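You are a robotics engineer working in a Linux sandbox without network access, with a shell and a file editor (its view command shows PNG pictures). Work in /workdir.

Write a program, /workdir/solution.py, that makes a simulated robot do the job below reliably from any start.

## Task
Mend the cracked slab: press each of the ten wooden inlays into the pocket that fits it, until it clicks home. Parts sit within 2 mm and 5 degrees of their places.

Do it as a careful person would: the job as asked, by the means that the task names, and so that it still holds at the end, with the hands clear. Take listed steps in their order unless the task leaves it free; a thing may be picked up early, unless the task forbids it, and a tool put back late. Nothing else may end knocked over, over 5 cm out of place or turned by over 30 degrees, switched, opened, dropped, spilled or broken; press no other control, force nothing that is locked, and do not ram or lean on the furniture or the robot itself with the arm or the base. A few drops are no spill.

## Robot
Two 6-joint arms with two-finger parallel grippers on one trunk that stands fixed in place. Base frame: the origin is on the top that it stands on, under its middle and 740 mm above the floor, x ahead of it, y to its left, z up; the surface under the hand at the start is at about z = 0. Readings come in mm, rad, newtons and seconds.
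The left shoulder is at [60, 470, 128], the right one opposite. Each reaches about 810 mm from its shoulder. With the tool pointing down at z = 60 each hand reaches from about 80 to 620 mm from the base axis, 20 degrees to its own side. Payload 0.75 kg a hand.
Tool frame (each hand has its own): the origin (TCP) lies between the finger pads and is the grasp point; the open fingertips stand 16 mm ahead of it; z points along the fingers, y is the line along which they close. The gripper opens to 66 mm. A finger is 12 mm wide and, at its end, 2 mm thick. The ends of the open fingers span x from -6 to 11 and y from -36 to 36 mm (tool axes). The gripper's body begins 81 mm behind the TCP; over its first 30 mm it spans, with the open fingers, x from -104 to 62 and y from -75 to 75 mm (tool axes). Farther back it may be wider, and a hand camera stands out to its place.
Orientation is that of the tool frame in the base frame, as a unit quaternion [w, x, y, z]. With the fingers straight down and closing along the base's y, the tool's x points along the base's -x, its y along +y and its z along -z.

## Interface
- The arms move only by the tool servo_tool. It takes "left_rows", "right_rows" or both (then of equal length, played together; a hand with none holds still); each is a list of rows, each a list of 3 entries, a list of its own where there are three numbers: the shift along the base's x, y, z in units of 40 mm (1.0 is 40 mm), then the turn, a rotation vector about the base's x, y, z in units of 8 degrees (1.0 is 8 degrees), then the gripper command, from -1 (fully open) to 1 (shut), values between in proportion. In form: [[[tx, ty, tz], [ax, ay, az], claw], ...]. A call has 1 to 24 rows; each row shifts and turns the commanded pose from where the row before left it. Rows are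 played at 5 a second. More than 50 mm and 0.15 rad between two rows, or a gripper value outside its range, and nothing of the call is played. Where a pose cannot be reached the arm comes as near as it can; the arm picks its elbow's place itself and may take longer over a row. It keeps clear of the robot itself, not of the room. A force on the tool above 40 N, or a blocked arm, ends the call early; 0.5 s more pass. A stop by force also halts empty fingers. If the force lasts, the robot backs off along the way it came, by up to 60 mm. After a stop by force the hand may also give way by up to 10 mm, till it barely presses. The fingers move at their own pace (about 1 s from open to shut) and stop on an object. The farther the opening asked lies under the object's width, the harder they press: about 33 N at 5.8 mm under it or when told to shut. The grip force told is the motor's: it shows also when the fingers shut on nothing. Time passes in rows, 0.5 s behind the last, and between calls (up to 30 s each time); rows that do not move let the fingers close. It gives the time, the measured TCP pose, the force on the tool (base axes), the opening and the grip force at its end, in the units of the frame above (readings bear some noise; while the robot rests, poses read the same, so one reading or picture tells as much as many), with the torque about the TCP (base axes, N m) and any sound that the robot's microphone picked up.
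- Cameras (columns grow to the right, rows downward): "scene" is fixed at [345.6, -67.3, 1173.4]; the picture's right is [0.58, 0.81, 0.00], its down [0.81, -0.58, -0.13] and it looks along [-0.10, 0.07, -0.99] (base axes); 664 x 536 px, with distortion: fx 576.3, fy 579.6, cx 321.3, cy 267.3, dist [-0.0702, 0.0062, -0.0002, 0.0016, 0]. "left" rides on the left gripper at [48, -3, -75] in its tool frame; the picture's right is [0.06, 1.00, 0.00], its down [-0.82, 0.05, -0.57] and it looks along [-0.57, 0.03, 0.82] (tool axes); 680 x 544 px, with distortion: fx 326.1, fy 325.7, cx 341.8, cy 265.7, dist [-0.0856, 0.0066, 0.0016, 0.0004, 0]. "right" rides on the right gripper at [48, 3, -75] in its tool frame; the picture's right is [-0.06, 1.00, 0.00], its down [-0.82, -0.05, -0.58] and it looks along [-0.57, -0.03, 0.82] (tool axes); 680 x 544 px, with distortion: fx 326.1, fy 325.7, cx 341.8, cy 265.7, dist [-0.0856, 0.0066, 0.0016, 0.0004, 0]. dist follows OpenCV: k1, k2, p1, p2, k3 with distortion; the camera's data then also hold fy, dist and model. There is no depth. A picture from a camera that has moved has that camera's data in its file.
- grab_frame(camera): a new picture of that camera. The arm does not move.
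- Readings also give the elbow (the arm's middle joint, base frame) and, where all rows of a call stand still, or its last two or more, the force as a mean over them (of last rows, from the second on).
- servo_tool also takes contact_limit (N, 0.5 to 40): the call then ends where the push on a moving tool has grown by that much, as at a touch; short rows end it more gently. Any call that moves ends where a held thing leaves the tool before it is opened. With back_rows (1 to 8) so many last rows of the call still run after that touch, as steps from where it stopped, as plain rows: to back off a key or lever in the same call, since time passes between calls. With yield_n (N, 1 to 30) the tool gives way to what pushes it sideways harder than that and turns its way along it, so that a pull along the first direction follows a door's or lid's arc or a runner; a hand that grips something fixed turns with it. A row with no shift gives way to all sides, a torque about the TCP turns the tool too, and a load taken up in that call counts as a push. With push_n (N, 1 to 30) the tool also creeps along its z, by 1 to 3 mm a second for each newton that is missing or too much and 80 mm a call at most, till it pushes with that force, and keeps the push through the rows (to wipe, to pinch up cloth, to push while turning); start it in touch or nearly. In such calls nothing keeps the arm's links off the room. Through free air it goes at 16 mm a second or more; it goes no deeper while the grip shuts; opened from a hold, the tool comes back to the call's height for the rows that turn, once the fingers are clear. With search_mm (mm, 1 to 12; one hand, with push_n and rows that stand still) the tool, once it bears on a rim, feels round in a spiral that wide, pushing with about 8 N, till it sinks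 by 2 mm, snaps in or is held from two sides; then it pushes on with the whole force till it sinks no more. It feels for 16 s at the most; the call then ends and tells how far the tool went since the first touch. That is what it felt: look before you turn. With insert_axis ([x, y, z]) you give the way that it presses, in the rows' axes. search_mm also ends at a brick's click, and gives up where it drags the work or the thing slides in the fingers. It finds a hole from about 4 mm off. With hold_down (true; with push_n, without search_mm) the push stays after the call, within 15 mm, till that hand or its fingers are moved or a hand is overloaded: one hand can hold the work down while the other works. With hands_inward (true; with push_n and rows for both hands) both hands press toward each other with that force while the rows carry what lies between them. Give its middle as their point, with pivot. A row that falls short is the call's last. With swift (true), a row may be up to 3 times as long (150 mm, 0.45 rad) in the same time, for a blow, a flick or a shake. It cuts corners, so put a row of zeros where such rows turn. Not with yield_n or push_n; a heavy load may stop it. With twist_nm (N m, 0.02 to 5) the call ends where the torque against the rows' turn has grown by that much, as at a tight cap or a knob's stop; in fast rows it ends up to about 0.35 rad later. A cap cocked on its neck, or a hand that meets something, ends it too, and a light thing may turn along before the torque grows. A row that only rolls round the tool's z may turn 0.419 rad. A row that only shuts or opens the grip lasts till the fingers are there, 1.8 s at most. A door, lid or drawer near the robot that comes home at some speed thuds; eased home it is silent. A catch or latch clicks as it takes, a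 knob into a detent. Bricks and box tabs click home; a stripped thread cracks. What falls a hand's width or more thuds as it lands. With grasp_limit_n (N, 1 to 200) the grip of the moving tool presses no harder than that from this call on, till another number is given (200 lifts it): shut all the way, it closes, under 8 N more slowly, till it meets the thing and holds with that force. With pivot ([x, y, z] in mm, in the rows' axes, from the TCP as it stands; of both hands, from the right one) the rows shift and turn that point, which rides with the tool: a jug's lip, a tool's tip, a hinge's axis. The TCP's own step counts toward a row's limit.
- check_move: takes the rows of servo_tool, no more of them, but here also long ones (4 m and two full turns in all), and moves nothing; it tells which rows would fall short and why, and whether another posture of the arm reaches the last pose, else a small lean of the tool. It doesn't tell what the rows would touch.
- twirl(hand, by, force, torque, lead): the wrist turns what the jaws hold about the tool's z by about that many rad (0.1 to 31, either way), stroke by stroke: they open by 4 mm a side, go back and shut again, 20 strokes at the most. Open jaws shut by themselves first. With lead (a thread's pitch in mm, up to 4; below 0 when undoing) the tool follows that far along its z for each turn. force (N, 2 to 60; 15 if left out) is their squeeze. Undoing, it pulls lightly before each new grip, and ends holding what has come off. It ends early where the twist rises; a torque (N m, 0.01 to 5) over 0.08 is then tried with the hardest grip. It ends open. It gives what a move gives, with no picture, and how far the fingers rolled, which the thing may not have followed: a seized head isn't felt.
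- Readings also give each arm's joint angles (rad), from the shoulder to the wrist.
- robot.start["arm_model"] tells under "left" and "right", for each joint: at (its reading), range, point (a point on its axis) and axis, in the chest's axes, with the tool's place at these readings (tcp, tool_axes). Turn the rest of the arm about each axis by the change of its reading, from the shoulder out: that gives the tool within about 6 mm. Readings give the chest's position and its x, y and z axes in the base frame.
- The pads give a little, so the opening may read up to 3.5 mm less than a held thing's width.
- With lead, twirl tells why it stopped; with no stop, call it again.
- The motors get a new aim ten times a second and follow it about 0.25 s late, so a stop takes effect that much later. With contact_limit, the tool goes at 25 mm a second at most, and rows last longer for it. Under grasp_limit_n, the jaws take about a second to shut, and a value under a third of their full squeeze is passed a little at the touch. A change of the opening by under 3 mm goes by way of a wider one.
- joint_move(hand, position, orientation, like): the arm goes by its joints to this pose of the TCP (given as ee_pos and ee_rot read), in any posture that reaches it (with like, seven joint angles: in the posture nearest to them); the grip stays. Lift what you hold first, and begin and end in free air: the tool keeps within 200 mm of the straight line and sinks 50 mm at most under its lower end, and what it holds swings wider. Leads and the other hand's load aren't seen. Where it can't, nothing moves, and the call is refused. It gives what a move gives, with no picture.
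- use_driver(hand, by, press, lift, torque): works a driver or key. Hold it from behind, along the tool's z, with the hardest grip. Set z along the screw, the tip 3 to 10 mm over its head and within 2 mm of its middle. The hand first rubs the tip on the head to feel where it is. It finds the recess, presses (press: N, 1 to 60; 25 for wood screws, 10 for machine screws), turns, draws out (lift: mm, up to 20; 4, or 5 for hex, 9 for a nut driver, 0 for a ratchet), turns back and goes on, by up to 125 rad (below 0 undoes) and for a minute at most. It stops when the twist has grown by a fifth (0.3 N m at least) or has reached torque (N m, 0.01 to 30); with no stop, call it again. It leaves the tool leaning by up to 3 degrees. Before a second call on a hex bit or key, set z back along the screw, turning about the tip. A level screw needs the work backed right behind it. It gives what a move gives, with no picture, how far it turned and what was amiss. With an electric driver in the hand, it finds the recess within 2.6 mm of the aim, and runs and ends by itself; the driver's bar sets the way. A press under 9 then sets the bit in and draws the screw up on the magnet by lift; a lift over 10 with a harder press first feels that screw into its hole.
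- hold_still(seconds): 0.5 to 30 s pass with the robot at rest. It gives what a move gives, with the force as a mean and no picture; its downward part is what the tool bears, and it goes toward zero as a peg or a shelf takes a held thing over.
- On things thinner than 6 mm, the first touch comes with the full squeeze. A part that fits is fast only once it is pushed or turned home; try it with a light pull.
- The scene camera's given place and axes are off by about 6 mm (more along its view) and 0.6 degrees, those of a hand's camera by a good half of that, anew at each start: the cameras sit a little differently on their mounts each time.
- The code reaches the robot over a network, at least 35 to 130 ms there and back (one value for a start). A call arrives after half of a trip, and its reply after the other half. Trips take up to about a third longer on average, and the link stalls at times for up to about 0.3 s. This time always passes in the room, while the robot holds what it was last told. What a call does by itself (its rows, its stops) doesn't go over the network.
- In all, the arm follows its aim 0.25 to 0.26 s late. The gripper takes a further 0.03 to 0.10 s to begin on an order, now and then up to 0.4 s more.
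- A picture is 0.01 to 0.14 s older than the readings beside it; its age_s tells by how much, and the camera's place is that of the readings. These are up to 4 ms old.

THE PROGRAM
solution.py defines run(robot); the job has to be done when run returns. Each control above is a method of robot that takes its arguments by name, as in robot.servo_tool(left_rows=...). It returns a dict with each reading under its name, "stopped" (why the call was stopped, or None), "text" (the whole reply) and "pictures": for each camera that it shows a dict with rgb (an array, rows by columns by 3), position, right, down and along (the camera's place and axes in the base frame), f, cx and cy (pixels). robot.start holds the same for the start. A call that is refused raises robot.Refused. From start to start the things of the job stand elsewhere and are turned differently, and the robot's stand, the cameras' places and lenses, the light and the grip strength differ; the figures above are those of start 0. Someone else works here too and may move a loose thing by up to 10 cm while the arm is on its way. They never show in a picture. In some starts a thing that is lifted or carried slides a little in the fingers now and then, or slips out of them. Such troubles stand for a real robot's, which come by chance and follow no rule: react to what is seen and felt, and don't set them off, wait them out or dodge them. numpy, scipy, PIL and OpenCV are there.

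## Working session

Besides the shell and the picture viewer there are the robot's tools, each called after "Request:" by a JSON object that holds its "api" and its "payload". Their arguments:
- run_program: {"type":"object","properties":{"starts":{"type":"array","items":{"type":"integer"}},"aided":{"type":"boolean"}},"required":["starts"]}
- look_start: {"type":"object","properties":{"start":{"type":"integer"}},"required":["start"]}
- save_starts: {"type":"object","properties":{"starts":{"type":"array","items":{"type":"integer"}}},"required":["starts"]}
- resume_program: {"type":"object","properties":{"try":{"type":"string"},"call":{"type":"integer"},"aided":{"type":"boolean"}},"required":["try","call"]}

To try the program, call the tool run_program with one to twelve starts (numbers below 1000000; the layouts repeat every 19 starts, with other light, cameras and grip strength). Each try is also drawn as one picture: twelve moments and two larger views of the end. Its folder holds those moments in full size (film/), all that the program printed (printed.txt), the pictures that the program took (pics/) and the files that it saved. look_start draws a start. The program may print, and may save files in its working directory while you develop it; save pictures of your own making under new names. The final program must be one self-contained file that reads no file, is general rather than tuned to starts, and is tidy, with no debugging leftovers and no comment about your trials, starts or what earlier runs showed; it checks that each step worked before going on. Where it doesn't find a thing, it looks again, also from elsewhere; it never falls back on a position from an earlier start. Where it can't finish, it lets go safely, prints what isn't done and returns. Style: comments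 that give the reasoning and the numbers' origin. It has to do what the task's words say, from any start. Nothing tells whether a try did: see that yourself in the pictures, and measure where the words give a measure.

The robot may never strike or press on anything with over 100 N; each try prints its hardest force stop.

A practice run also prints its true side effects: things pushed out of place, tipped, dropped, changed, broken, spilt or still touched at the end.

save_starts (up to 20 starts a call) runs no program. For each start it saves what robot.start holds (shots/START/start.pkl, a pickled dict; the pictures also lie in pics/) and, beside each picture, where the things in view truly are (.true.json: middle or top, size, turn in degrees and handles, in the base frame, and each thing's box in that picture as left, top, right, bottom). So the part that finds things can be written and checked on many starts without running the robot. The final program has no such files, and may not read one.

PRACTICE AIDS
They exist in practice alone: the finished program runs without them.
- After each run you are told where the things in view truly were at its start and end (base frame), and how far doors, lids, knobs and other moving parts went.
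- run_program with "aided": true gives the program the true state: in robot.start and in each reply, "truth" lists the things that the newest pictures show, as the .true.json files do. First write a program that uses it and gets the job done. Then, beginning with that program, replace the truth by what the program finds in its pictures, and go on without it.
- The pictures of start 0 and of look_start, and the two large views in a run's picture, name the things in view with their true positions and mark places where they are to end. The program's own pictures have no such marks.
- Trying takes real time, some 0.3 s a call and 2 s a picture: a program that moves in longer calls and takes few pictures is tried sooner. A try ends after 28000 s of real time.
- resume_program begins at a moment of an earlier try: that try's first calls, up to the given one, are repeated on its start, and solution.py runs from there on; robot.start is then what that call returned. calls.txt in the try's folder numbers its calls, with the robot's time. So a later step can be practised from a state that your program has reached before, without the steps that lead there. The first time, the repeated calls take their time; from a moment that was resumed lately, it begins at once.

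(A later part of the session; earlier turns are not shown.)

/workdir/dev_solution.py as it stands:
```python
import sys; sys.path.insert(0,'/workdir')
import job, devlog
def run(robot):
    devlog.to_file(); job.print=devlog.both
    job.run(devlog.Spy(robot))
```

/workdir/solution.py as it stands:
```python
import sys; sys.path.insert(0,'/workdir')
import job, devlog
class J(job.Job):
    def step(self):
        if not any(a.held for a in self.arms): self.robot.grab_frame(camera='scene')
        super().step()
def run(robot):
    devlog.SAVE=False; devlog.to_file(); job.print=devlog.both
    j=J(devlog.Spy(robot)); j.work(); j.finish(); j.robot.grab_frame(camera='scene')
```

```bash
cd /workdir && cat vis.py
```

```text
import itertools
import re
from collections import Counter
from dataclasses import dataclass
from functools import cached_property, lru_cache

import cv2
import numpy as np
from scipy.interpolate import CubicSpline
from scipy.spatial import ConvexHull
from scipy.spatial.transform import Rotation

# ---------------------------------------------------------------------------
# Rigid poses: 4 x 4 matrices, mm and rad
# ---------------------------------------------------------------------------
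DEG = np.pi / 180
EX, EY, EZ = np.eye(3)


def pose(shift=(0, 0, 0), turn=(0, 0, 0)):
    T = np.eye(4)
    T[:3, :3] = Rotation.from_rotvec(np.array(turn, float)).as_matrix()
    T[:3, 3] = shift
    return T


def inv(T):
    out = np.eye(4)
    out[:3, :3] = T[:3, :3].T
    out[:3, 3] = -T[:3, :3].T @ T[:3, 3]
    return out


def apply(T, points):
    return np.asarray(points, float) @ T[:3, :3].T + T[:3, 3]


def placed(poses, points):
    """The points under each of many poses."""
    return points @ poses[:, :3, :3].transpose(0, 2, 1) + poses[:, None, :3, 3]


def steps(limit, step):
    return np.arange(-int(limit / step), int(limit / step) + 1) * step


def poses_round(x=(0,), y=(0,), z=(0,), roll=(0,), pitch=(0,), yaw=(0,)):
    """Every combination of these shifts (mm) and turns (degrees)."""
    turns = np.array([pose(turn=np.multiply(turn, DEG)) for turn in itertools.product(roll, pitch, yaw)])
    poses = np.repeat(turns[None], len(x) * len(y) * len(z), 0)
    poses[:, :, :3, 3] = np.array(list(itertools.product(x, y, z)))[:, None]
    return poses.reshape(-1, 4, 4)


def turn_of(T):
    return Rotation.from_matrix(T[:3, :3]).as_rotvec()


def six(T):
    """Shift and rotation vector of a pose, as one vector."""
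    return np.r_[T[:3, 3], turn_of(T)]


def unit(v):
    return v / (np.linalg.norm(v, axis=-1, keepdims=True) + 1e-12)


# ---------------------------------------------------------------------------
# The drawing of the work, measured in rectified hand-camera pictures
# ---------------------------------------------------------------------------
INLAY_HEIGHT = 22.0
CHAMFER = 1.0
SLAB_TOP = 30.0
SLAB_HALF_LENGTH = 220.0
POCKET_DEPTH = 12.0
PROUD = INLAY_HEIGHT - POCKET_DEPTH
PLAY = 0.3            # between an inlay and its pocket, on each side


@dataclass(frozen=True)
class Kind:
    """An inlay's shape, and its pocket's middle on the slab (x across, y along)."""
    name: str
    length: float
    width: float
    waist: float      # 0 for a round inlay
    pocket: tuple

    @property
    def round(self):
        return self.waist == 0

    def outline(self, grow=0.0):
        """Corners of the outline, anticlockwise, with the length along x."""
        if self.round:
            a = np.arange(40) * np.pi / 20
            return (self.width / 2 + grow) * np.c_[np.cos(a), np.sin(a)]
        slope = (self.width - self.waist) / self.length
        side = grow * np.hypot(1, slope)
        x, y, w = self.length / 2 + grow, self.width / 2 + side + slope * grow, self.waist / 2 + side
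        return np.array([[x, y], [0, w], [-x, y], [-x, -y], [0, -w], [x, -y]])


KINDS = [
    Kind("butterfly 40", 40, 19.2, 7.9, (1.3, -128.0)),
    Kind("butterfly 56", 56, 20.2, 8.3, (2.1, -80.0)),
    Kind("butterfly 72", 72, 30.2, 12.5, (11.5, -28.0)),
    Kind("butterfly 48", 48, 24.2, 9.9, (-3.9, 23.85)),
    Kind("butterfly 80", 80, 23.3, 9.6, (-4.7, 75.75)),
    Kind("butterfly 64", 64, 27.3, 11.2, (-12.1, 129.7)),
    Kind("butterfly 88", 88, 31.3, 12.8, (3.9, 184.7)),
    Kind("round 22", 22, 22, 0, (-40.7, -175.95)),
    Kind("round 30", 30, 30, 0, (41.1, -181.95)),
    Kind("round 16", 16, 16, 0, (63.1, 21.8)),
]

# The slab's long edges (x at even steps from y = -220 to 220), with the way towards the
# band of pale sapwood along each, and the borders of the blue crack (y = -156 to 220).
BAND_BORDERS = [
    (1, [-93.8, -96.1, -97.6, -97.8, -96.1, -93.8, -91.6, -90.5, -90.0, -89.8, -88.7,
         -86.9, -85.6, -85.8, -87.6, -90.3, -92.6, -93.7, -93.7, -94.3, -95.1]),
    (-1, [86.9, 87.7, 88.1, 88.2, 89.5, 91.6, 94.3, 96.0, 96.1, 94.8, 93.0,
          91.8, 91.2, 90.9, 90.0, 87.8, 85.5, 83.8, 83.9, 85.6, 87.6]),
]
BAND_WIDTH = 10.0
CRACK_BORDERS = [
    (1, [-5.9, -1.5, 0.5, 0.3, -0.1, 0.8, 4.2, 7.8, 10.2, 9.2, 4.5, -0.6, -6.2,
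         -7.6, -7.4, -7.2, -6.9, -10.4, -12.6, -14.5, -13.1, -7.4, -2.9, 3.1, 3.7, 2.8]),
    (-1, [-3.8, 0.5, 2.4, 2.3, 1.8, 3.2, 6.1, 10.5, 12.8, 11.9, 8.1, 1.8, -1.9,
          -4.4, -3.8, -2.2, -3.5, -4.9, -8.7, -9.7, -7.4, -3.3, 4.2, 7.5, 10.1, 9.1]),
]

# Mixes of red, green and blue that grow across an edge.
REDDER = (1.0, 0.0, 0.0)
BRIGHTER = (0.4, 0.4, 0.2)
BLUER = (-0.7, 0.0, 0.7)
GREENER = (-0.8, 0.8, 0.0)
ANY_CHANGE = (0.0, 0.0, 0.0)


@dataclass
class Edges:
    """Points on a thing's edges, in its own frame."""
    at: np.ndarray
    along: np.ndarray
    across: np.ndarray    # towards the side where the colour mix is greater
    mix: np.ndarray
    blur: np.ndarray      # how unsure the edge's place is, in pixels

    @staticmethod
    def make(at, along, across, mix, blur=0.3):
        at = np.asarray(at, float)
        wide = [np.broadcast_to(np.asarray(v, float), at.shape) for v in (along, across, mix)]
        return Edges(at, *wide, np.full(len(at), blur))

    @staticmethod
    def line(a, b, across, mix, step=2.0, margin=1.5, blur=0.3):
        a, b = np.asarray(a, float), np.asarray(b, float)
        length = np.linalg.norm(b - a)
        s = np.linspace(margin, length - margin, max(2, int((length - 2 * margin) / step) + 1))
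        return Edges.make(a + s[:, None] * unit(b - a), unit(b - a), across, mix, blur)

    @staticmethod
    def join(parts):
        return Edges(*(np.concatenate(column) for column in zip(*(vars(p).values() for p in parts))))

    def pick(self, which):
        return Edges(*(column[which] for column in vars(self).values()))

    def moved(self, T):
        R = T[:3, :3].T
        return Edges(apply(T, self.at), self.along @ R, self.across @ R, self.mix, self.blur)


def lifted(xy, z):
    return np.c_[xy, np.full(len(xy), float(z))]


def rim(kind, grow, z, mix, step=2.0, blur=0.3):
    """The outline of an inlay or pocket at one height; 'across' points outward."""
    if kind.round:
        radius = kind.width / 2 + grow
        a = np.linspace(0, 2 * np.pi, int(2 * np.pi * radius / min(step, 1.5)), endpoint=False)
        out = lifted(np.c_[np.cos(a), np.sin(a)], 0)
        return Edges.make(radius * out + (0, 0, z), np.cross((0, 0, 1), out), out, mix, blur)
    corners = lifted(kind.outline(grow), z)
    return Edges.join([Edges.line(a, b, unit(np.cross(b - a, (0, 0, 1))), mix, step, blur=blur)
                       for a, b in zip(corners, np.roll(corners, -1, 0))])


def curve(knots, y0, y1, y, side, mix, blur):
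    spline = CubicSpline(np.linspace(y0, y1, len(knots)), knots)
    along = unit(lifted(np.c_[spline(y, 1), np.ones(len(y))], 0))
    return Edges.make(lifted(np.c_[spline(y), y], 0), along, side * np.cross(along, (0, 0, 1)), mix, blur)


def slab_edges(eye, filled=()):
    """Lines on the slab's top, which is the plane z = 0 of the slab's frame."""
    parts = [rim(k, PLAY, 0, REDDER).moved(pose((*k.pocket, 0))) for k in KINDS if k not in filled]
    y = np.arange(-215, 216, 4.0)
    for side, knots in BAND_BORDERS:
        parts.append(curve(knots, -220, 220, y, side, REDDER, 0.5))
        parts.append(curve(np.add(knots, side * BAND_WIDTH), -220, 220, y, -side, BRIGHTER, 1.5))
    y = np.array([v for v in np.arange(-150, 218, 2.5)
                  if all(abs(v - k.pocket[1]) > k.waist / 2 + 3 for k in KINDS if not k.round)])
    parts += [curve(knots, -156, 220, y, side, BLUER, 0.4) for side, knots in CRACK_BORDERS]
    for side in (-1, 1):
        # From beyond the end, its sawn face shows, and the green begins at its foot.
        end = side * SLAB_HALF_LENGTH
        z = 0 if side * eye[1] < SLAB_HALF_LENGTH else -SLAB_TOP
        parts.append(Edges.line((-82, end, z), (76, end, z), (0, side, 0), GREENER, 3.0, blur=0.5))
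    return Edges.join(parts)


# ---------------------------------------------------------------------------
# Pictures, and fitting a thing's edges to them
# ---------------------------------------------------------------------------
WOOD = 0.14    # the least that counts as wood; see View.colours


class View:
    ray_tables = {}

    def __init__(self, picture):
        self.rgb = np.asarray(picture["rgb"]).astype(np.float32)
        self.focal = np.array([picture["f"], picture.get("fy", picture["f"])], float)
        self.middle = np.array([picture["cx"], picture["cy"]], float)
        self.dist = np.asarray(picture.get("dist", np.zeros(5)), float)
        self.told = np.eye(4)     # the camera's pose as the robot reckons it
        self.told[:3, :3] = Rotation.from_matrix(
            np.array([picture[axis] for axis in ("right", "down", "along")]).T).as_matrix()
        self.told[:3, 3] = picture["position"]
        self.camera = self.told   # the best knowledge of that pose
        self.blocked = np.zeros(self.rgb.shape[:2], np.uint8)

    def project(self, points):
        """Pixels of points given in the camera's frame."""
        k1, k2, p1, p2, k3 = self.dist
        z = np.maximum(points[..., 2], 1.0)
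        x, y = points[..., 0] / z, points[..., 1] / z
        r2 = np.minimum(x * x + y * y, 3.5)    # the lens model holds no farther out
        k = 1 + r2 * (k1 + r2 * (k2 + r2 * k3))
        return np.stack([x * k + 2 * p1 * x * y + p2 * (r2 + 2 * x * x),
                         y * k + 2 * p2 * x * y + p1 * (r2 + 2 * y * y)], -1) * self.focal + self.middle

    def pixels(self, points):
        """Pixels of points given in the base frame."""
        return self.project(apply(inv(self.camera), points))

    @cached_property
    def rays(self):
        """Each pixel's line of sight in the camera's frame; worked out once for a lens."""
        lens = (*self.focal, *self.middle, *self.dist)
        if lens not in self.ray_tables:
            seen = (np.dstack(np.indices(self.blocked.shape)[::-1]) - self.middle) / self.focal
            ray = np.dstack([seen, np.ones(self.blocked.shape)])
            for _ in range(8):
                ray[..., :2] += seen - (self.project(ray) - self.middle) / self.focal
            self.ray_tables[lens] = ray.astype(np.float32)
        return self.ray_tables[lens]

    def ground(self, z):
        """For each pixel, the x and y where its line of sight meets a level plane."""
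        rays = self.rays @ self.camera[:3, :3].T.astype(np.float32)
        return self.camera[:2, 3] + rays[..., :2] * (z - self.camera[2, 3]) / np.minimum(rays[..., 2:], -1e-3)

    def plan(self, image, middle, z, half, step=1.0):
        """A square of the picture as seen from above: rows along x, columns along y."""
        ticks = np.arange(-half, half + step / 2, step)
        x, y = np.meshgrid(middle[0] + ticks, middle[1] + ticks, indexing="ij")
        pixels = self.pixels(np.dstack([x, y, np.full_like(x, z)])).astype(np.float32)
        return cv2.remap(image.astype(np.float32), pixels, None, cv2.INTER_LINEAR)

    @cached_property
    def colours(self):
        """Where the green table shows, and how much each pixel looks like wood.

        The table's own colour serves as white balance. Against it the woods reach
        0.3 to 0.6, or half of that in shade, and the grey robot stays under 0.1.
        """
        smooth = cv2.GaussianBlur(self.rgb, (0, 0), 0.8) + 4
        green = cv2.GaussianBlur(np.log(smooth) @ np.float32([-1, 2, -1]), (0, 0), 1)
        r, g, b = np.moveaxis(smooth - 4, -1, 0)
        glaring = (r > 248) & (r > g - 2) & (b < r - 25)    # pale wood, with its red cut off at white
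        lit = (g > 51) & ~glaring
        table = lit & (green > np.percentile(green[lit], 92) - 0.15)
        r, g, b = np.moveaxis(smooth / np.median(smooth[table], 0), -1, 0)
        wood = np.maximum(r - g - 0.6 * np.maximum(b - g, 0), np.where(glaring, 0.3, -1))
        return table & (wood < WOOD), wood    # yellow wood has as much green in it as the table

    def shows(self, pixels, blocked=None, border=5):
        h, w = self.blocked.shape
        u, v = np.moveaxis(np.rint(np.clip(pixels, -1, 9999)).astype(int), -1, 0)
        inside = (u >= border) & (u < w - border) & (v >= border) & (v < h - border)
        mask = self.blocked if blocked is None else blocked
        return inside & (mask[np.clip(v, 0, h - 1), np.clip(u, 0, w - 1)] == 0)

    def cover(self, solids, margin=0):
        """Mask of the pixels that convex solids (corners in the camera's frame) take up."""
        mask = np.zeros_like(self.blocked)
        for corners in solids:
            flat = (corners[:, :2] / np.maximum(corners[:, 2:], 1.0)).astype(np.float32)
            hull = cv2.convexHull(flat)[:, 0]
            t = np.linspace(0, 1, 8, endpoint=False)[:, None]
            border = np.concatenate([a + t * (b - a) for a, b in zip(hull, np.roll(hull, -1, 0))])
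            pixels = np.clip(self.project(lifted(border, 1)), -3000, 3000)
            cv2.fillPoly(mask, [np.rint(pixels * 8).astype(np.int32)], 1, shift=3)
        if margin:
            mask = cv2.dilate(mask, cv2.getStructuringElement(cv2.MORPH_ELLIPSE, (2 * margin + 1,) * 2))
        return mask

    def lines(self, edges, T):
        """Mask of the pixels on and next to a thing's edges."""
        mask = np.zeros_like(self.blocked)
        ends = self.project(apply(T, np.stack([edges.at - 2 * edges.along, edges.at + 2 * edges.along], 1)))
        cv2.polylines(mask, list(np.rint(np.clip(ends, -3000, 3000)).astype(np.int32)), False, 1, 5)
        return mask

    def trace(self, edges, T):
        """Pixels of the edge points, and the picture's direction across each edge."""
        pixels = self.project(apply(T, edges.at))
        along = unit(self.project(apply(T, edges.at + 0.1 * edges.along)) - pixels)
        normal = along[:, ::-1] * (1, -1)
        side = self.project(apply(T, edges.at + 0.1 * edges.across)) - pixels
        return pixels, normal * np.where((side * normal).sum(1) < 0, -1, 1)[:, None]

    def seek(self, pixels, normal, mix, reach):
        """Distance along each normal to the edge that shows there, and its contrast."""
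        s = np.arange(-reach - 1.5, reach + 1.6, 0.5)
        t = np.arange(-2, 3.0)
        grid = (pixels[:, None, None] + s[None, :, None, None] * normal[:, None, None]
                + t[None, None, :, None] * (normal[:, ::-1] * (1, -1))[:, None, None])
        grid = grid.reshape(len(pixels), -1, 2).astype(np.float32)
        profile = cv2.remap(self.rgb, grid, None, cv2.INTER_CUBIC, borderMode=cv2.BORDER_REPLICATE)
        profile = profile.reshape(len(pixels), len(s), len(t), 3).mean(2)
        step = profile[:, 4:] - profile[:, :-4]
        slope = np.where(mix.any(1)[:, None], (step * mix[:, None]).sum(2),
                         np.linalg.norm(step, axis=2) / 1.5)
        s = s[3:-3]
        before, here, after = slope[:, :-2], slope[:, 1:-1], slope[:, 2:]
< truncated lines 341-627 >
... 4))
    guesses = inv(view.camera) @ about_middle(T, nearby) if reach else None
    # With the table all round it, only steps towards green count as its outline.
    mix, pixels = (ANY_CHANGE, 5) if relief(apply(T, SHAPES[kind].edges.at)).max() > 0 else (GREENER, 8)
    return fit_inlay(view, kind, prior, cov, guesses, mix, pixels,
                     lambda points: behind_slab(view, relief, points), blocked)


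def fit_in_pocket(view, kind, home):
    """Fit an inlay that stands, perhaps cocked, at some height in its pocket."""
    prior = inv(view.camera) @ home @ pose((0, 0, 3))
    guesses = prior @ poses_round(z=steps(6, 1.5) + 3, roll=steps(24, 6),
                                  pitch=steps(24, 3) * 30 / max(kind.length, 30))
    # Only its upper edges count, for the lower ones are mistaken for the pocket's rim.
    return fit_inlay(view, kind, prior, spread((1, 1, 5), (6, 6, 0.6)), guesses, ANY_CHANGE, 4,
                     lambda points: apply(inv(home) @ view.camera, points)[:, 2] < POCKET_DEPTH + 5.5)


def well_in(home, T):
    """Whether an inlay stands so deep and so upright in its pocket that a press may bring it home."""
    off = six(inv(home) @ T)
    return -4 < off[2] < POCKET_DEPTH - 1 and np.linalg.norm(off[3:5]) < 10 * DEG


def covered(kind, middles, patch):
    """For each pose of an inlay's middle, the share of a patch's points that show within the box round it.

    Poses and points are given in the camera's frame.
    """
    eyes, rays = -middles[:, None, :3, 3] @ middles[:, :3, :3], patch @ middles[:, :3, :3] + 1e-9
    half = np.array([kind.length, kind.width, INLAY_HEIGHT]) / 2 + 2
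    a, b = (-half - eyes) / rays, (half - eyes) / rays
    return (np.minimum(a, b).max(2) < np.maximum(a, b).min(2)).mean(1)


def find_fallen(view, kind, patch, relief, explained):
    """Find an inlay that shows at a patch of points, in any attitude and on any ground; None if it doesn't.

    relief gives the height of the ground under points, and the mask 'explained' covers
    the edges of known things. Each guess is lowered till it rests on the ground; the
    best ones are varied and tried again.
    """
    _, edges, faces = prism(kind, [(-0.4, 0.4), (-0.4, INLAY_HEIGHT - 0.4)], 5.0, 4 if kind.round else 1)
    edges = edges.moved(inv(MIDDLE))
    edges.mix = 0 * edges.mix
    is_corner = (faces[:, 0] * faces[:, 1]).sum(1) < 0.5
    (x, y, _), patch = patch.mean(0), apply(inv(view.camera), patch)

    def weigh(poses):
        eyes = -np.einsum("nji,nj->ni", poses[:, :3, :3], poses[:, :3, 3])
        facing = np.einsum("pfk,npk->npf", faces, eyes[:, None] - edges.at) > 0
        return (facing[..., 0] != facing[..., 1]) + 0.5 * (facing.all(2) & is_corner)

    def best(poses, blur, keep):
        points = placed(poses, edges.at)
        poses[:, 2, 3] += (relief(points) - points[..., 2]).max(1)
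        poses = inv(view.camera) @ poses
        share = covered(kind, poses, patch)
        return view.camera @ best_guesses(view, edges, poses[share >= 0.8 * share.max()], blur, keep, explained, weigh)

    def plausible(fit):
        # The slab's grain offers edges too. But an inlay covers the patch, hides the table and doesn't float.
        T = view.camera @ fit.T
        return (fit.count > 50 and covered(kind, (fit.T @ MIDDLE)[None], patch)[0] > 0.6
                and view.colours[0][SHAPES[kind].cover(view, fit.T) > 0].mean() < 0.1
                and T[2, 3] - lowered(kind, T, relief)[2, 3] < 7)

    # Upright, on its side or on its end, and turned in steps that move its ends by 5 mm.
    ticks, yaws = steps(14 + kind.length / 4, 3), np.arange(0, 180, 600 / max(kind.length, 40))
    attitudes = [(0, 0, yaw) for yaw in yaws[:1 if kind.round else None]] + [(90, 0, yaw) for yaw in yaws]
    attitudes += [] if kind.round else [(0, 90, yaw) for yaw in range(0, 180, 20)]
    resting = [best(poses_round(x + ticks, y + ticks, yaw=(yaw,)) @ poses_round(roll=(roll,), pitch=(pitch,)), 3.5, 4)
               for roll, pitch, yaw in attitudes]
    poses = best(np.concatenate(resting), 3.5, 100)
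    random = np.random.default_rng(0)
    for mm, degrees, blur, keep in ((3, 16, 3.5, 80), (2, 8, 2.5, 40), (1, 4, 2, 8)):
        varied = np.repeat(poses, 9000 // len(poses), 0)
        turns = random.normal(0, degrees * DEG, (len(varied), 3)) * random.integers(0, 2, (len(varied), 3))
        varied[:, :3, :3] = varied[:, :3, :3] @ Rotation.from_rotvec(turns).as_matrix()
        varied[:, :2, 3] += random.normal(0, mm, (len(varied), 2))
        poses = best(np.concatenate([poses, varied]), blur, keep)

    # One picture tells a tilt poorly, so the inlay rests on a face unless a tilt fits clearly better.
    free = [fit_loose(view, kind, T @ inv(MIDDLE), 0, 8, relief, explained) for T in poses]
    starts = [view.camera @ best_fit(free).T] + [T @ inv(MIDDLE) for T in (*poses, *(group[0] for group in resting))]
    square = [fit_loose(view, kind, lowered(kind, squared(kind, T), relief), 0, 1, relief, explained) for T in starts]
    ranked = sorted(free + square, key=lambda fit: -fit.merit * (1.25 if fit in square else 1))
    return next(filter(plausible, ranked), None)


# ---------------------------------------------------------------------------
# Finding the slab and the loose inlays
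# ---------------------------------------------------------------------------
def seat(kind):
    """An inlay's pose in the slab's frame once it is home."""
    return pose((*kind.pocket, -POCKET_DEPTH))


def level(T, z):
    """The pose laid flat at this height."""
    return pose((*T[:2, 3], z), (0, 0, np.arctan2(T[1, 0] - T[0, 1], T[0, 0] + T[1, 1])))


def beyond_slab(xy):
    """Roughly how far points (in the slab's frame) lie outside its outline."""
    x, y = xy[..., 0], xy[..., 1]
    low, high = (np.interp(y, np.linspace(-220, 220, len(knots)), knots) for _, knots in BAND_BORDERS)
    return np.maximum(np.maximum(low - x, x - high), np.abs(y) - SLAB_HALF_LENGTH)


@lru_cache(maxsize=1)
def height_map(filled):
    """Heights above the table, at every mm from -250 to 250 in the slab's frame."""
    grid = lifted(np.indices((501, 501)).reshape(2, -1).T - 250, INLAY_HEIGHT / 2)
    heights = np.where(beyond_slab(grid) < 0, SLAB_TOP, 0)
    for kind in KINDS:
        inside = SHAPES[kind].distance(grid - (*kind.pocket, 0)) < 1
        heights[inside] += INLAY_HEIGHT * (kind in filled) - POCKET_DEPTH
    return heights.reshape(501, 501)


def edges_on_slab(eye, seated):
    """The slab's own lines and those of the inlays in it, as far as an eye sees them."""
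    edges = slab_edges(eye, seated)
    for kind in seated:
        edges = edges.pick(~hides(SHAPES[kind].walls, edges.at - seat(kind)[:3, 3], eye - seat(kind)[:3, 3], 1.5))
    for kind in seated:    # they stand proud, and have some play
        proud = SHAPES[kind].seen_from(eye - seat(kind)[:3, 3], ANY_CHANGE, creases=False).moved(seat(kind))
        proud.blur = proud.blur * 2.5
        edges = Edges.join([edges, proud.pick(proud.at[:, 2] > 1).pick(slice(None, None, 2))])
    return edges


def fit_slab(view, slab, seated, cov, guesses=None, reach=9):
    """Fit the slab near a pose in the base frame; cov is that of the camera's own pose."""
    prior = inv(view.camera) @ slab
    edges = edges_on_slab(inv(prior)[:3, 3], seated)
    starts = [prior]
    if guesses is not None:
        starts = best_guesses(view, edges.pick(slice(None, None, 4)), guesses, 3, 4)
    cov = carried(inv(prior)) @ cov @ carried(inv(prior)).T
    return best_fit(fit_edges(view, lambda _: edges, T, prior, cov, reach) for T in starts)


def locate_slab(view, seated):
    """Find the slab anywhere on the table, as an oblong of wood with no wood round it."""
    step, half, middle = 5.0, 750, np.array([350.0, 0])
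    table, wood = view.colours
    evidence = view.plan(np.float32(wood > WOOD) - table, middle, SLAB_TOP, half, step)
    ticks = np.arange(-280, 281, step)
    grid = lifted(np.dstack(np.meshgrid(ticks, ticks, indexing="ij")).reshape(-1, 2), 0)
    matches = []
    for yaw in np.arange(0, 180, 3) * DEG:
        outside = beyond_slab(apply(pose(turn=(0, 0, -yaw)), grid)).reshape(len(ticks), -1)
        template = np.float32(outside < 0) - 2 * np.float32((outside > 10) & (outside < 40))
        _, score, _, corner = cv2.minMaxLoc(cv2.matchTemplate(evidence, template, cv2.TM_CCORR))
        matches.append((score, yaw, *(middle - half - ticks[0] + step * np.array(corner[::-1]))))
    _, yaw, x, y = max(matches)
    fits = []
    for slab in (pose((x, y, SLAB_TOP), (0, 0, yaw + half_turn)) for half_turn in (0, np.pi)):
        guesses = [inv(view.camera) @ slab @ pose((dx, dy, 0), (0, 0, turn * DEG))
                   for dx, dy in itertools.product(range(-12, 13, 3), repeat=2) for turn in (-3, -1.5, 0, 1.5, 3)]
        fits.append(fit_slab(view, slab, seated, spread(12, (0.5, 0.5, 3)), guesses, 6))
    return best_fit(fits)


@dataclass(eq=False)
class Piece:
    """An inlay as last seen."""
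    kind: Kind
    T: np.ndarray
    sharp: bool = True    # seen whole and from near, so that its kind is sure

    @property
    def middle(self):
        return (self.T @ MIDDLE)[:3, 3]

    @property
    def top(self):
        """Where its surface is, straight above its middle."""
        column = self.middle + np.arange(0, 50, 0.5)[:, None] * EZ
        return column[self.distance(column) <= 0][-1]

    @property
    def square(self):
        """Resting on a face."""
        return squared(self.kind, self.T)[2, :3] @ self.T[2, :3] > np.cos(4 * DEG)

    @property
    def plain(self):
        """Flat on the table and, as far as is known, right way up."""
        return self.T[2, 2] > np.cos(4 * DEG) and self.T[2, 3] < 9

    def distance(self, points):
        return SHAPES[self.kind].distance(apply(inv(self.T), points))


def match_outline(view, evidence, middle, kinds):
    """The inlay and pose whose outline best covers the wood in a plan of the picture.

    The evidence is 1 on wood, -1 off it and 0 where the view is blocked.
    """
    eye, half, size = view.camera[:3, 3], len(evidence) // 2, 60

    def trial(kind, yaw):
        T = pose((*middle[:2], 0), (0, 0, yaw))
        template = np.zeros((2 * size + 1,) * 2, np.uint8)
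        for solid in SHAPES[kind].solids:
            sight = apply(T, solid) - eye
            flat = eye + sight * (middle[2] - eye[2]) / sight[:, 2:] - middle + size
            hull = cv2.convexHull(np.rint(flat[:, 1::-1] * 16).astype(np.int32))
            cv2.fillConvexPoly(template, hull, 255, cv2.LINE_AA, 4)
        template = np.clip(template / np.float32(127.5) - 1, 0, 1)    # the fill spills half a pixel
        _, score, _, (column, row) = cv2.minMaxLoc(cv2.matchTemplate(evidence, template, cv2.TM_CCORR))
        shown = (np.abs(evidence[row:, column:][:2 * size + 1, :2 * size + 1]) > 0)
        whole = (template * shown).sum() / template.sum()
        # A slight cost for size prefers the smallest inlay that explains a half-hidden blob.
        return (score - 0.03 * template.sum(), kind, yaw, whole,
                pose((row + size - half, column + size - half, 0)) @ T)

    def best(trials):
        return max(trials, key=lambda t: t[0])

    coarse = [best(trial(kind, yaw) for yaw in np.arange(0, 1 if kind.round else 180, 12) * DEG) for kind in kinds]
    score, kind, _, whole, T = best(trial(kind, yaw + turn * DEG)
                                    for _, kind, yaw, _, _ in sorted(coarse, key=lambda t: -t[0])[:3]
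                                    for turn in (-6, -3, 0, 3, 6))
    return kind, T, score / np.maximum(evidence, 0).sum(), whole


def find_pieces(view, slab, borders, kinds):
    """The loose inlays that a picture shows on the table."""
    table, wood = view.colours
    ground = view.ground(INLAY_HEIGHT / 2)
    hidden = (view.blocked > 0) | (ground < borders[0] + 30).any(2) | (ground > borders[1] - 30).any(2)
    for z in (0, SLAB_TOP / 2, SLAB_TOP):
        hidden |= beyond_slab((view.ground(z) - slab[:2, 3]) @ slab[:2, :2]) < 5
    count, labels = cv2.connectedComponents(np.uint8((wood > WOOD) & ~hidden))
    pieces = []
    for label in np.flatnonzero(np.bincount(labels.ravel()) > 15)[1:]:
        blob = labels == label
        middle = np.r_[ground[blob].mean(0), INLAY_HEIGHT / 2]
        near = cv2.dilate(np.uint8(blob), np.ones((5, 5))) > 0
        ring = (cv2.dilate(np.uint8(blob), np.ones((13, 13))) > 0) & ~near
        if table[ring].mean() < 0.25 or np.ptp(ground[blob], axis=0).max() > 150:
            continue    # not on the table, or too large
        # Half-way between the table's colour and the inlay's lies its true border.
        share = np.clip((wood / np.percentile(wood[blob], 60) - 0.45) * 4, -1, 1)
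        evidence = view.plan(np.where(hidden, 0, np.where(near, share, -1)), middle, middle[2], 85)
        if cv2.erode(np.uint8(evidence > 0), np.ones((5, 5))).sum() < 25:
            continue    # a speck, or a sliver of the slab
        kind, T, likeness, whole = match_outline(view, evidence, middle, kinds)
        near_by = np.linalg.norm(middle - view.camera[:3, 3]) < 330
        pieces.append(Piece(kind, T, near_by and whole > 0.9 and likeness > 0.75))
    return pieces


def find_strays(view, slab, known):
    """The patches of wood (some points of each), on the slab or against it, that no known inlay explains.

    With the slab's dark heartwood as white balance, twice the red less the blue is 1.6 or
    more on all four woods of the inlays, unless the red is cut off at white; the red itself
    is then 1.6 or more. On the slab both stay under 1.35.
    """
    beyond = [beyond_slab((view.ground(z) - slab[:2, 3]) @ slab[:2, :2]) for z in (0, SLAB_TOP / 2, SLAB_TOP)]
    pixel = (view.camera[2, 3] - SLAB_TOP) / view.focal[0]    # mm
    free = view.blocked == 0
    for piece in known:
        free &= SHAPES[piece.kind].cover(view, inv(view.camera) @ piece.T, int(2.5 / pixel) + 1) == 0
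    heart = free & (beyond[2] < -BAND_WIDTH - 3)    # within the sapwood
    odd = free & (view.colours[1] > WOOD) & (np.min(beyond, 0) > 4) & (np.min(beyond, 0) < 45)
    if heart.any():
        smooth = cv2.GaussianBlur(view.rgb, (0, 0), 1 / pixel) + 4
        red, _, blue = np.moveaxis(smooth / np.median(smooth[heart], 0), -1, 0)
        odd |= heart & ((2 * red - blue > 1.4) | (red > 1.45))
    odd = cv2.morphologyEx(np.uint8(odd), cv2.MORPH_OPEN, np.ones((int(3 / pixel) + 1,) * 2))
    view.odd = odd  # dev
    count, labels = cv2.connectedComponents(cv2.dilate(odd, np.ones((int(20 / pixel),) * 2)))
    blobs = sorted(((labels == label) & (odd > 0) for label in range(1, count)), key=lambda blob: -blob.sum())
    patches = []
    for blob in blobs:
        if blob.sum() * pixel ** 2 > 30:
            z = SLAB_TOP * heart[blob].any() + INLAY_HEIGHT / 2
            patches.append(lifted(view.ground(z)[blob][::blob.sum() // 30 + 1], z))
    return patches
```

```bash
cd /workdir && cp dev_solution.py solution.py && sed -n 338,630p vis.py
```

```text
                         np.linalg.norm(step, axis=2) / 1.5)
        s = s[3:-3]
        before, here, after = slope[:, :-2], slope[:, 1:-1], slope[:, 2:]
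        # Of the peaks, a strong one near the expected place wins.
        merit = np.where((here >= before) & (here > after), here, 0) / (1 + (s / reach) ** 2)
        i, k = np.arange(len(pixels)), merit.argmax(1)
        a, b, c = before[i, k], here[i, k], after[i, k]
        shift = np.clip(0.25 * (a - c) / np.minimum(a - 2 * b + c, -1e-6), -0.25, 0.25)
        return s[k] + shift, np.where(merit[i, k] > 0, b, 0)


@dataclass(eq=False)
class Fit:
    T: np.ndarray         # the thing's pose in the camera's frame
    share: float          # of the edge points in view, those that lie on an edge
    count: int            # the number of these

    @property
    def merit(self):
        return self.share * self.count


def best_fit(fits):
    return max(fits, key=lambda fit: fit.merit)


def carried(T):
    """Takes a small shift and turn, given in a frame T, to the frame that T is given in."""
    R = T[:3, :3]
    out = np.zeros((6, 6))
    out[:3, :3] = out[3:, 3:] = R
    out[:3, 3:] = np.cross(T[:3, 3], R.T).T
    return out


def spread(mm, degrees):
    """Covariance of a shift and a turn with these standard deviations."""
    return np.diag(np.r_[np.broadcast_to(mm, 3), np.broadcast_to(degrees, 3) * DEG] ** 2)


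def fit_edges(view, edges_at, T, prior, prior_cov, reach, blocked=None):
    """Move a thing from the pose T until its edges lie on those in the picture.

    The edges are sought within so many pixels at first, and ever nearer as the pose
    comes to rest. The prior pose (with its covariance in the thing's frame) decides
    what they leave open.
    """
    prior_info = np.linalg.inv(prior_cov)
    rounds = 0
    while True:
        edges = edges_at(T)
        edges = edges.pick(view.shows(view.project(apply(T, edges.at)), blocked))
        if len(edges.at) < 8:
            return Fit(T, 0.0, 0)
        stride = len(edges.at) // 300 + 1 if reach > 3 else 1
        edges = edges.pick(slice(None, None, stride))
        pixels, normal = view.trace(edges, T)
        distance, contrast = view.seek(pixels, normal, edges.mix, reach)
        found = pixels + distance[:, None] * normal
        trust = np.clip((contrast - 2.5) / 8, 0, 1)    # grain alone reaches about 3 levels

        def miss(T):
            return ((found - view.project(apply(T, edges.at))) * normal).sum(1)

        for _ in range(3):
            r = miss(T)
            J = np.array([(r - miss(T @ pose(d[:3], d[3:]))) / d.sum()
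                          for d in np.diag([1e-2] * 3 + [1e-4] * 3)]).T
            # Neighbouring points share their errors, so each counts as a third.
            scale = np.maximum(edges.blur * 1.5, reach / 4)
            weight = stride * trust / (1 + (r / scale) ** 2) / edges.blur ** 2 / 3
            info = J.T @ (J * weight[:, None]) + prior_info
            step = np.linalg.solve(info, J.T @ (weight * r) + prior_info @ six(inv(T) @ prior))
            T = T @ pose(step[:3], step[3:])
        rounds += 1
        if rounds == 4 or np.percentile(np.abs(miss(T) - distance), 95) < reach / 10:
            if reach <= 1.5:
                good = (np.abs(miss(T)) < 0.5 + edges.blur) & (trust > 0.1)
                return Fit(T, float(good.mean()), int(good.sum()))
            reach, rounds = max(reach * 0.55, 1.5), 0


def best_guesses(view, edges, guesses, blur, keep, blocked=None, weigh=None):
    """Of many poses, those that lay the edges along steps of the right colour."""
    smooth = cv2.GaussianBlur(view.rgb, (0, 0), blur)
    gx, gy = (cv2.Sobel(smooth, cv2.CV_32F, *d, ksize=3) * blur / 8 for d in ((1, 0), (0, 1)))
    h, w = view.blocked.shape
    guesses = np.asarray(guesses)
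    signed = edges.mix.any(1)
    scores = []
    for poses in np.array_split(guesses, len(guesses) // 300 + 1):
        pixels = view.project(placed(poses, edges.at))
        normal = unit(view.project(placed(poses, edges.at + edges.along)) - pixels)[..., ::-1] * (1, -1)
        if signed.any():
            side = view.project(placed(poses, edges.at + edges.across)) - pixels
            normal *= np.sign((side * normal).sum(-1, keepdims=True))
        u = np.clip(np.rint(pixels[..., 0]), 0, w - 1).astype(int)
        v = np.clip(np.rint(pixels[..., 1]), 0, h - 1).astype(int)
        across = gx[v, u] * normal[..., :1] + gy[v, u] * normal[..., 1:]
        along = gx[v, u] * normal[..., 1:] - gy[v, u] * normal[..., :1]
        a = np.where(signed, (across * edges.mix).sum(-1), np.linalg.norm(across, axis=-1))
        b = np.where(signed, np.abs((along * edges.mix).sum(-1)), np.linalg.norm(along, axis=-1))
        weight = view.shows(pixels, blocked) * (1 if weigh is None else weigh(poses))
        scores.append((weight * (a - b) / (np.hypot(a, b) + 4)).sum(1))
    return guesses[np.argsort(-np.concatenate(scores))[:keep]]


def walls_of(corners):
    """The planes that bound a convex solid."""
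    return np.unique(ConvexHull(corners).equations.round(6), axis=0)


def hides(solids, points, eye, grow):
    """Which points are hidden from the eye by convex solids (as walls), grown by so much."""
    hidden = np.zeros(len(points), bool)
    for walls in solids:
        depth = points @ walls[:, :3].T + walls[:, 3] - grow
        rate = (eye - points) @ walls[:, :3].T
        t = -depth / np.where(np.abs(rate) < 1e-9, 1e-9, rate)
        hidden |= np.maximum(np.where(rate < 0, t, 0).max(1), 0) < np.where(rate >= 0, t, 1).min(1)
    return hidden


# ---------------------------------------------------------------------------
# The fingers, as the hand's camera sees them
# ---------------------------------------------------------------------------
TIP = np.array([2.8, 0.0, 16.0])    # the middle between the fingertips, in the tool's frame


def finger_edges(opening):
    """Each finger's three straight borders, fitted to pictures at two openings."""
    parts = []
    for side in (-1, 1):
        def at(x, out, z):
            return x, side * (opening / 2 + out), z
        parts += [Edges.line(at(7.65, 2.4, 16), at(15.9, 18.9, -24), (0, 0, 1), BRIGHTER, 2.5),
                  Edges.line(at(7.65, 0, 16), at(-2.1, 0, 16), (0, -side, 0), BRIGHTER, 0.7, 2.0),
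                  Edges.line(at(-2.1, 0, 16), at(-20.5, 5.1, -34), (0, -side, 0), BRIGHTER, 3.0, 2.5)]
    return Edges.join(parts)


def finger_solids(opening):
    """Convex hulls round the fingers and their roots, in the tool's frame."""
    blade = [(7.65, 0, 16), (7.65, 2.4, 16), (-2.1, 0, 16), (-2.1, 2.4, 16),
             (22.5, 32, -56), (22.5, 4, -56), (-32, 8.3, -65), (-32, 35, -65)]
    root = [(x, y, z) for x, z in ((24, -40), (31, -52), (31, -72), (-32, -72)) for y in (5, 45)]
    return [(np.array(solid) + (0, opening / 2, 0)) * (1, side, 1)
            for solid in (blade, root) for side in (-1, 1)]


def find_mount(view, nominal, opening):
    """The camera's true pose on the hand, from where the fingers show."""
    edges = finger_edges(opening)
    shifts = itertools.product(np.arange(-12, 12.1, 2), repeat=3)
    guesses = best_guesses(view, edges, [inv(nominal) @ pose(s) for s in shifts], 3, 3)
    at_camera = carried(pose(nominal[:3, 3]))
    cov = at_camera @ spread(3.5, 0.3) @ at_camera.T
    return best_fit(fit_edges(view, lambda _: edges, T, inv(nominal), cov, 9) for T in guesses)


# ---------------------------------------------------------------------------
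# Inlays: the frame lies in the middle of the underside, x along the length
# ---------------------------------------------------------------------------
MIDDLE = pose((0, 0, INLAY_HEIGHT / 2))
FLIP = MIDDLE @ pose(turn=(np.pi, 0, 0)) @ inv(MIDDLE)    # it looks the same either way up, but clicks only one way


def about_middle(T, moves):
    """An inlay's pose after moves that are given in the base's axes, about its middle."""
    middle = pose((T @ MIDDLE)[:3, 3])
    return middle @ moves @ inv(middle) @ T


def faces_of(kind, near):
    """The directions in an inlay's frame that can point up as it rests; a round one rolls to suit."""
    return [EZ, -EZ] + ([unit(near * (1, 1, 0) + 1e-6 * EX)] if kind.round else [EX, -EX, EY, -EY])


def turned_up(direction):
    """The least turn that makes a direction point up."""
    return pose(turn=Rotation.align_vectors([EZ], [direction])[0].as_rotvec())


def squared(kind, T):
    """The pose turned about its middle onto the nearest face."""
    up = max(faces_of(kind, T[2, :3]), key=lambda face: face @ T[2, :3])
    return about_middle(T, turned_up(T[:3, :3] @ up))


def lowered(kind, T, relief):
    """The pose moved up or down till it rests on the ground, whose height relief gives."""
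    points = apply(T, SHAPES[kind].edges.at)
    return pose((0, 0, (relief(points) - points[:, 2]).max())) @ T


def prism(kind, levels, step, every=1):
    """Corners and edges of a stack of outlines, and the normals of the two faces at each edge point."""
    rings = np.array([lifted(kind.outline(grow)[::every], z) for grow, z in levels])
    ahead = np.roll(rings, -1, 1)
    up = np.tile((0, 0, 1.0), (1, rings.shape[1], 1))
    faces = np.concatenate([-up, unit(np.cross(ahead - rings, np.roll(rings, -1, 0) - rings))[:-1], up])
    parts, sides = [], []

    def add(a, b, face, other):
        length = np.linalg.norm(b - a)
        parts.append(Edges.line(a, b, face + other, GREENER, step, min(step, length / 4)))
        sides.append(np.tile([face, other], (len(parts[-1].at), 1, 1)))

    wall = len(levels) // 2
    for i in range(rings.shape[1]):
        for level in range(len(levels)):
            add(rings[level, i], ahead[level, i], faces[level, i], faces[level + 1, i])
        if kind.round or rings[0, i, 0] != 0:
            add(rings[wall - 1, i], rings[wall, i], faces[wall, i - 1], faces[wall, i])
    return rings.reshape(-1, 3), Edges.join(parts), np.concatenate(sides)


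class Shape:
    """An inlay as a prism with chamfered ends, and those of its edges that an eye sees."""

    def __init__(self, kind):
        self.kind = kind
        levels = [(-CHAMFER, 0), (0, CHAMFER), (0, INLAY_HEIGHT - CHAMFER), (-CHAMFER, INLAY_HEIGHT)]
        self.corners, self.edges, self.faces = prism(kind, levels, 1.2)
        self.is_shoulder = np.isclose(self.edges.at[:, 2], INLAY_HEIGHT - CHAMFER)
        self.solids = [self.corners] if kind.round else [self.corners[side * self.corners[:, 0] >= 0]
                                                         for side in (-1, 1)]
        self.walls = [walls_of(solid) for solid in self.solids]

    def seen_from(self, eye, mix=GREENER, creases=True):
        sight = eye - self.edges.at
        facing = np.einsum("nfk,nk->nf", self.faces, sight) > 0
        border = facing[:, 0] != facing[:, 1]
        # Where a side shows below the top, the chamfer between them is one broad step.
        crease = facing.all(1) & self.is_shoulder & creases
        edges = Edges(self.edges.at + crease[:, None] * 0.3 * (np.array([0, 0, 1]) - self.faces[:, 0]),
                      self.edges.along, self.edges.across,
                      np.where(border[:, None], mix, ANY_CHANGE), np.where(border, 0.35, 1.2))
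        # One wing may hide the other.
        return edges.pick((border | crease) & (self.kind.round | ~hides(self.walls, edges.at, eye, -0.35)))

    def cover(self, view, T, margin=0):
        return view.cover([apply(T, solid) for solid in self.solids], margin)

    def distance(self, points):
        """Roughly how far points, in the inlay's frame, lie outside it."""
        kind = self.kind
        x, y = np.abs(points[..., 0]), np.abs(points[..., 1])
        beside = (np.hypot(x, y) - kind.width / 2 if kind.round else
                  np.maximum(x - kind.length / 2, y - kind.waist / 2 - x * (kind.width - kind.waist) / kind.length))
        return np.maximum(beside, np.abs(points[..., 2] - INLAY_HEIGHT / 2) - INLAY_HEIGHT / 2)


SHAPES = {kind: Shape(kind) for kind in KINDS}


def fit_inlay(view, kind, prior, cov, guesses, mix, reach, hidden, blocked=None, creases=True):
    """Fit an inlay near the prior pose, from the best of some guesses (all in the camera's frame).

    The function 'hidden' tells which points lie behind other things.
    """
    def edges_at(T):
        seen_as = FLIP if inv(T)[2, 3] < INLAY_HEIGHT / 2 else np.eye(4)
        edges = SHAPES[kind].seen_from(inv(T @ seen_as)[:3, 3], mix, creases).moved(seen_as)
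        return edges.pick(~hidden(apply(T, edges.at)))

    if kind.round:    # its turn about its own axis does not show
        cov = np.linalg.inv(np.linalg.inv(cov) + np.diag([0, 0, 0, 0, 0, 1e8]))
    starts = [prior]
    if guesses is not None:
        starts += list(best_guesses(view, edges_at(prior).pick(slice(None, None, 2)), guesses, 2.5, 3, blocked))
    return best_fit(fit_edges(view, edges_at, T, prior, cov, reach, blocked) for T in starts)


def behind_slab(view, relief, points):
    """Which points (camera frame) are hidden by the slab, or by the inlays in it."""
    eye, points = view.camera[:3, 3], apply(view.camera, points)
    hidden = np.zeros(len(points), bool)
    for z in (SLAB_TOP, SLAB_TOP + PROUD):
        share = np.clip((z - points[:, 2:]) / np.maximum(eye[2] - points[:, 2:], 1), 0, 1)
        hidden |= (points[:, 2] < z - 1.5) & (relief(points + share * (eye - points)) >= z)
    return hidden


def fit_loose(view, kind, T, reach, tilt, relief, blocked=None):
    """Fit an inlay within so many mm sideways, and degrees of tilt, of a pose in the base frame."""
    prior = inv(view.camera) @ T
    to_own = carried(inv(T) @ pose((T @ MIDDLE)[:3, 3]))
    cov = to_own @ spread((6, 6, 3), (tilt, tilt, 6)) @ to_own.T
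    nearby = poses_round(steps(reach, 2), steps(reach, 2), yaw=(-4, 0, 4))
    guesses = inv(view.camera) @ about_middle(T, nearby) if reach else None
    # With the table all round it, only steps towards green count as its outline.
    mix, pixels = (ANY_CHANGE, 5) if relief(apply(T, SHAPES[kind].edges.at)).max() > 0 else (GREENER, 8)
```

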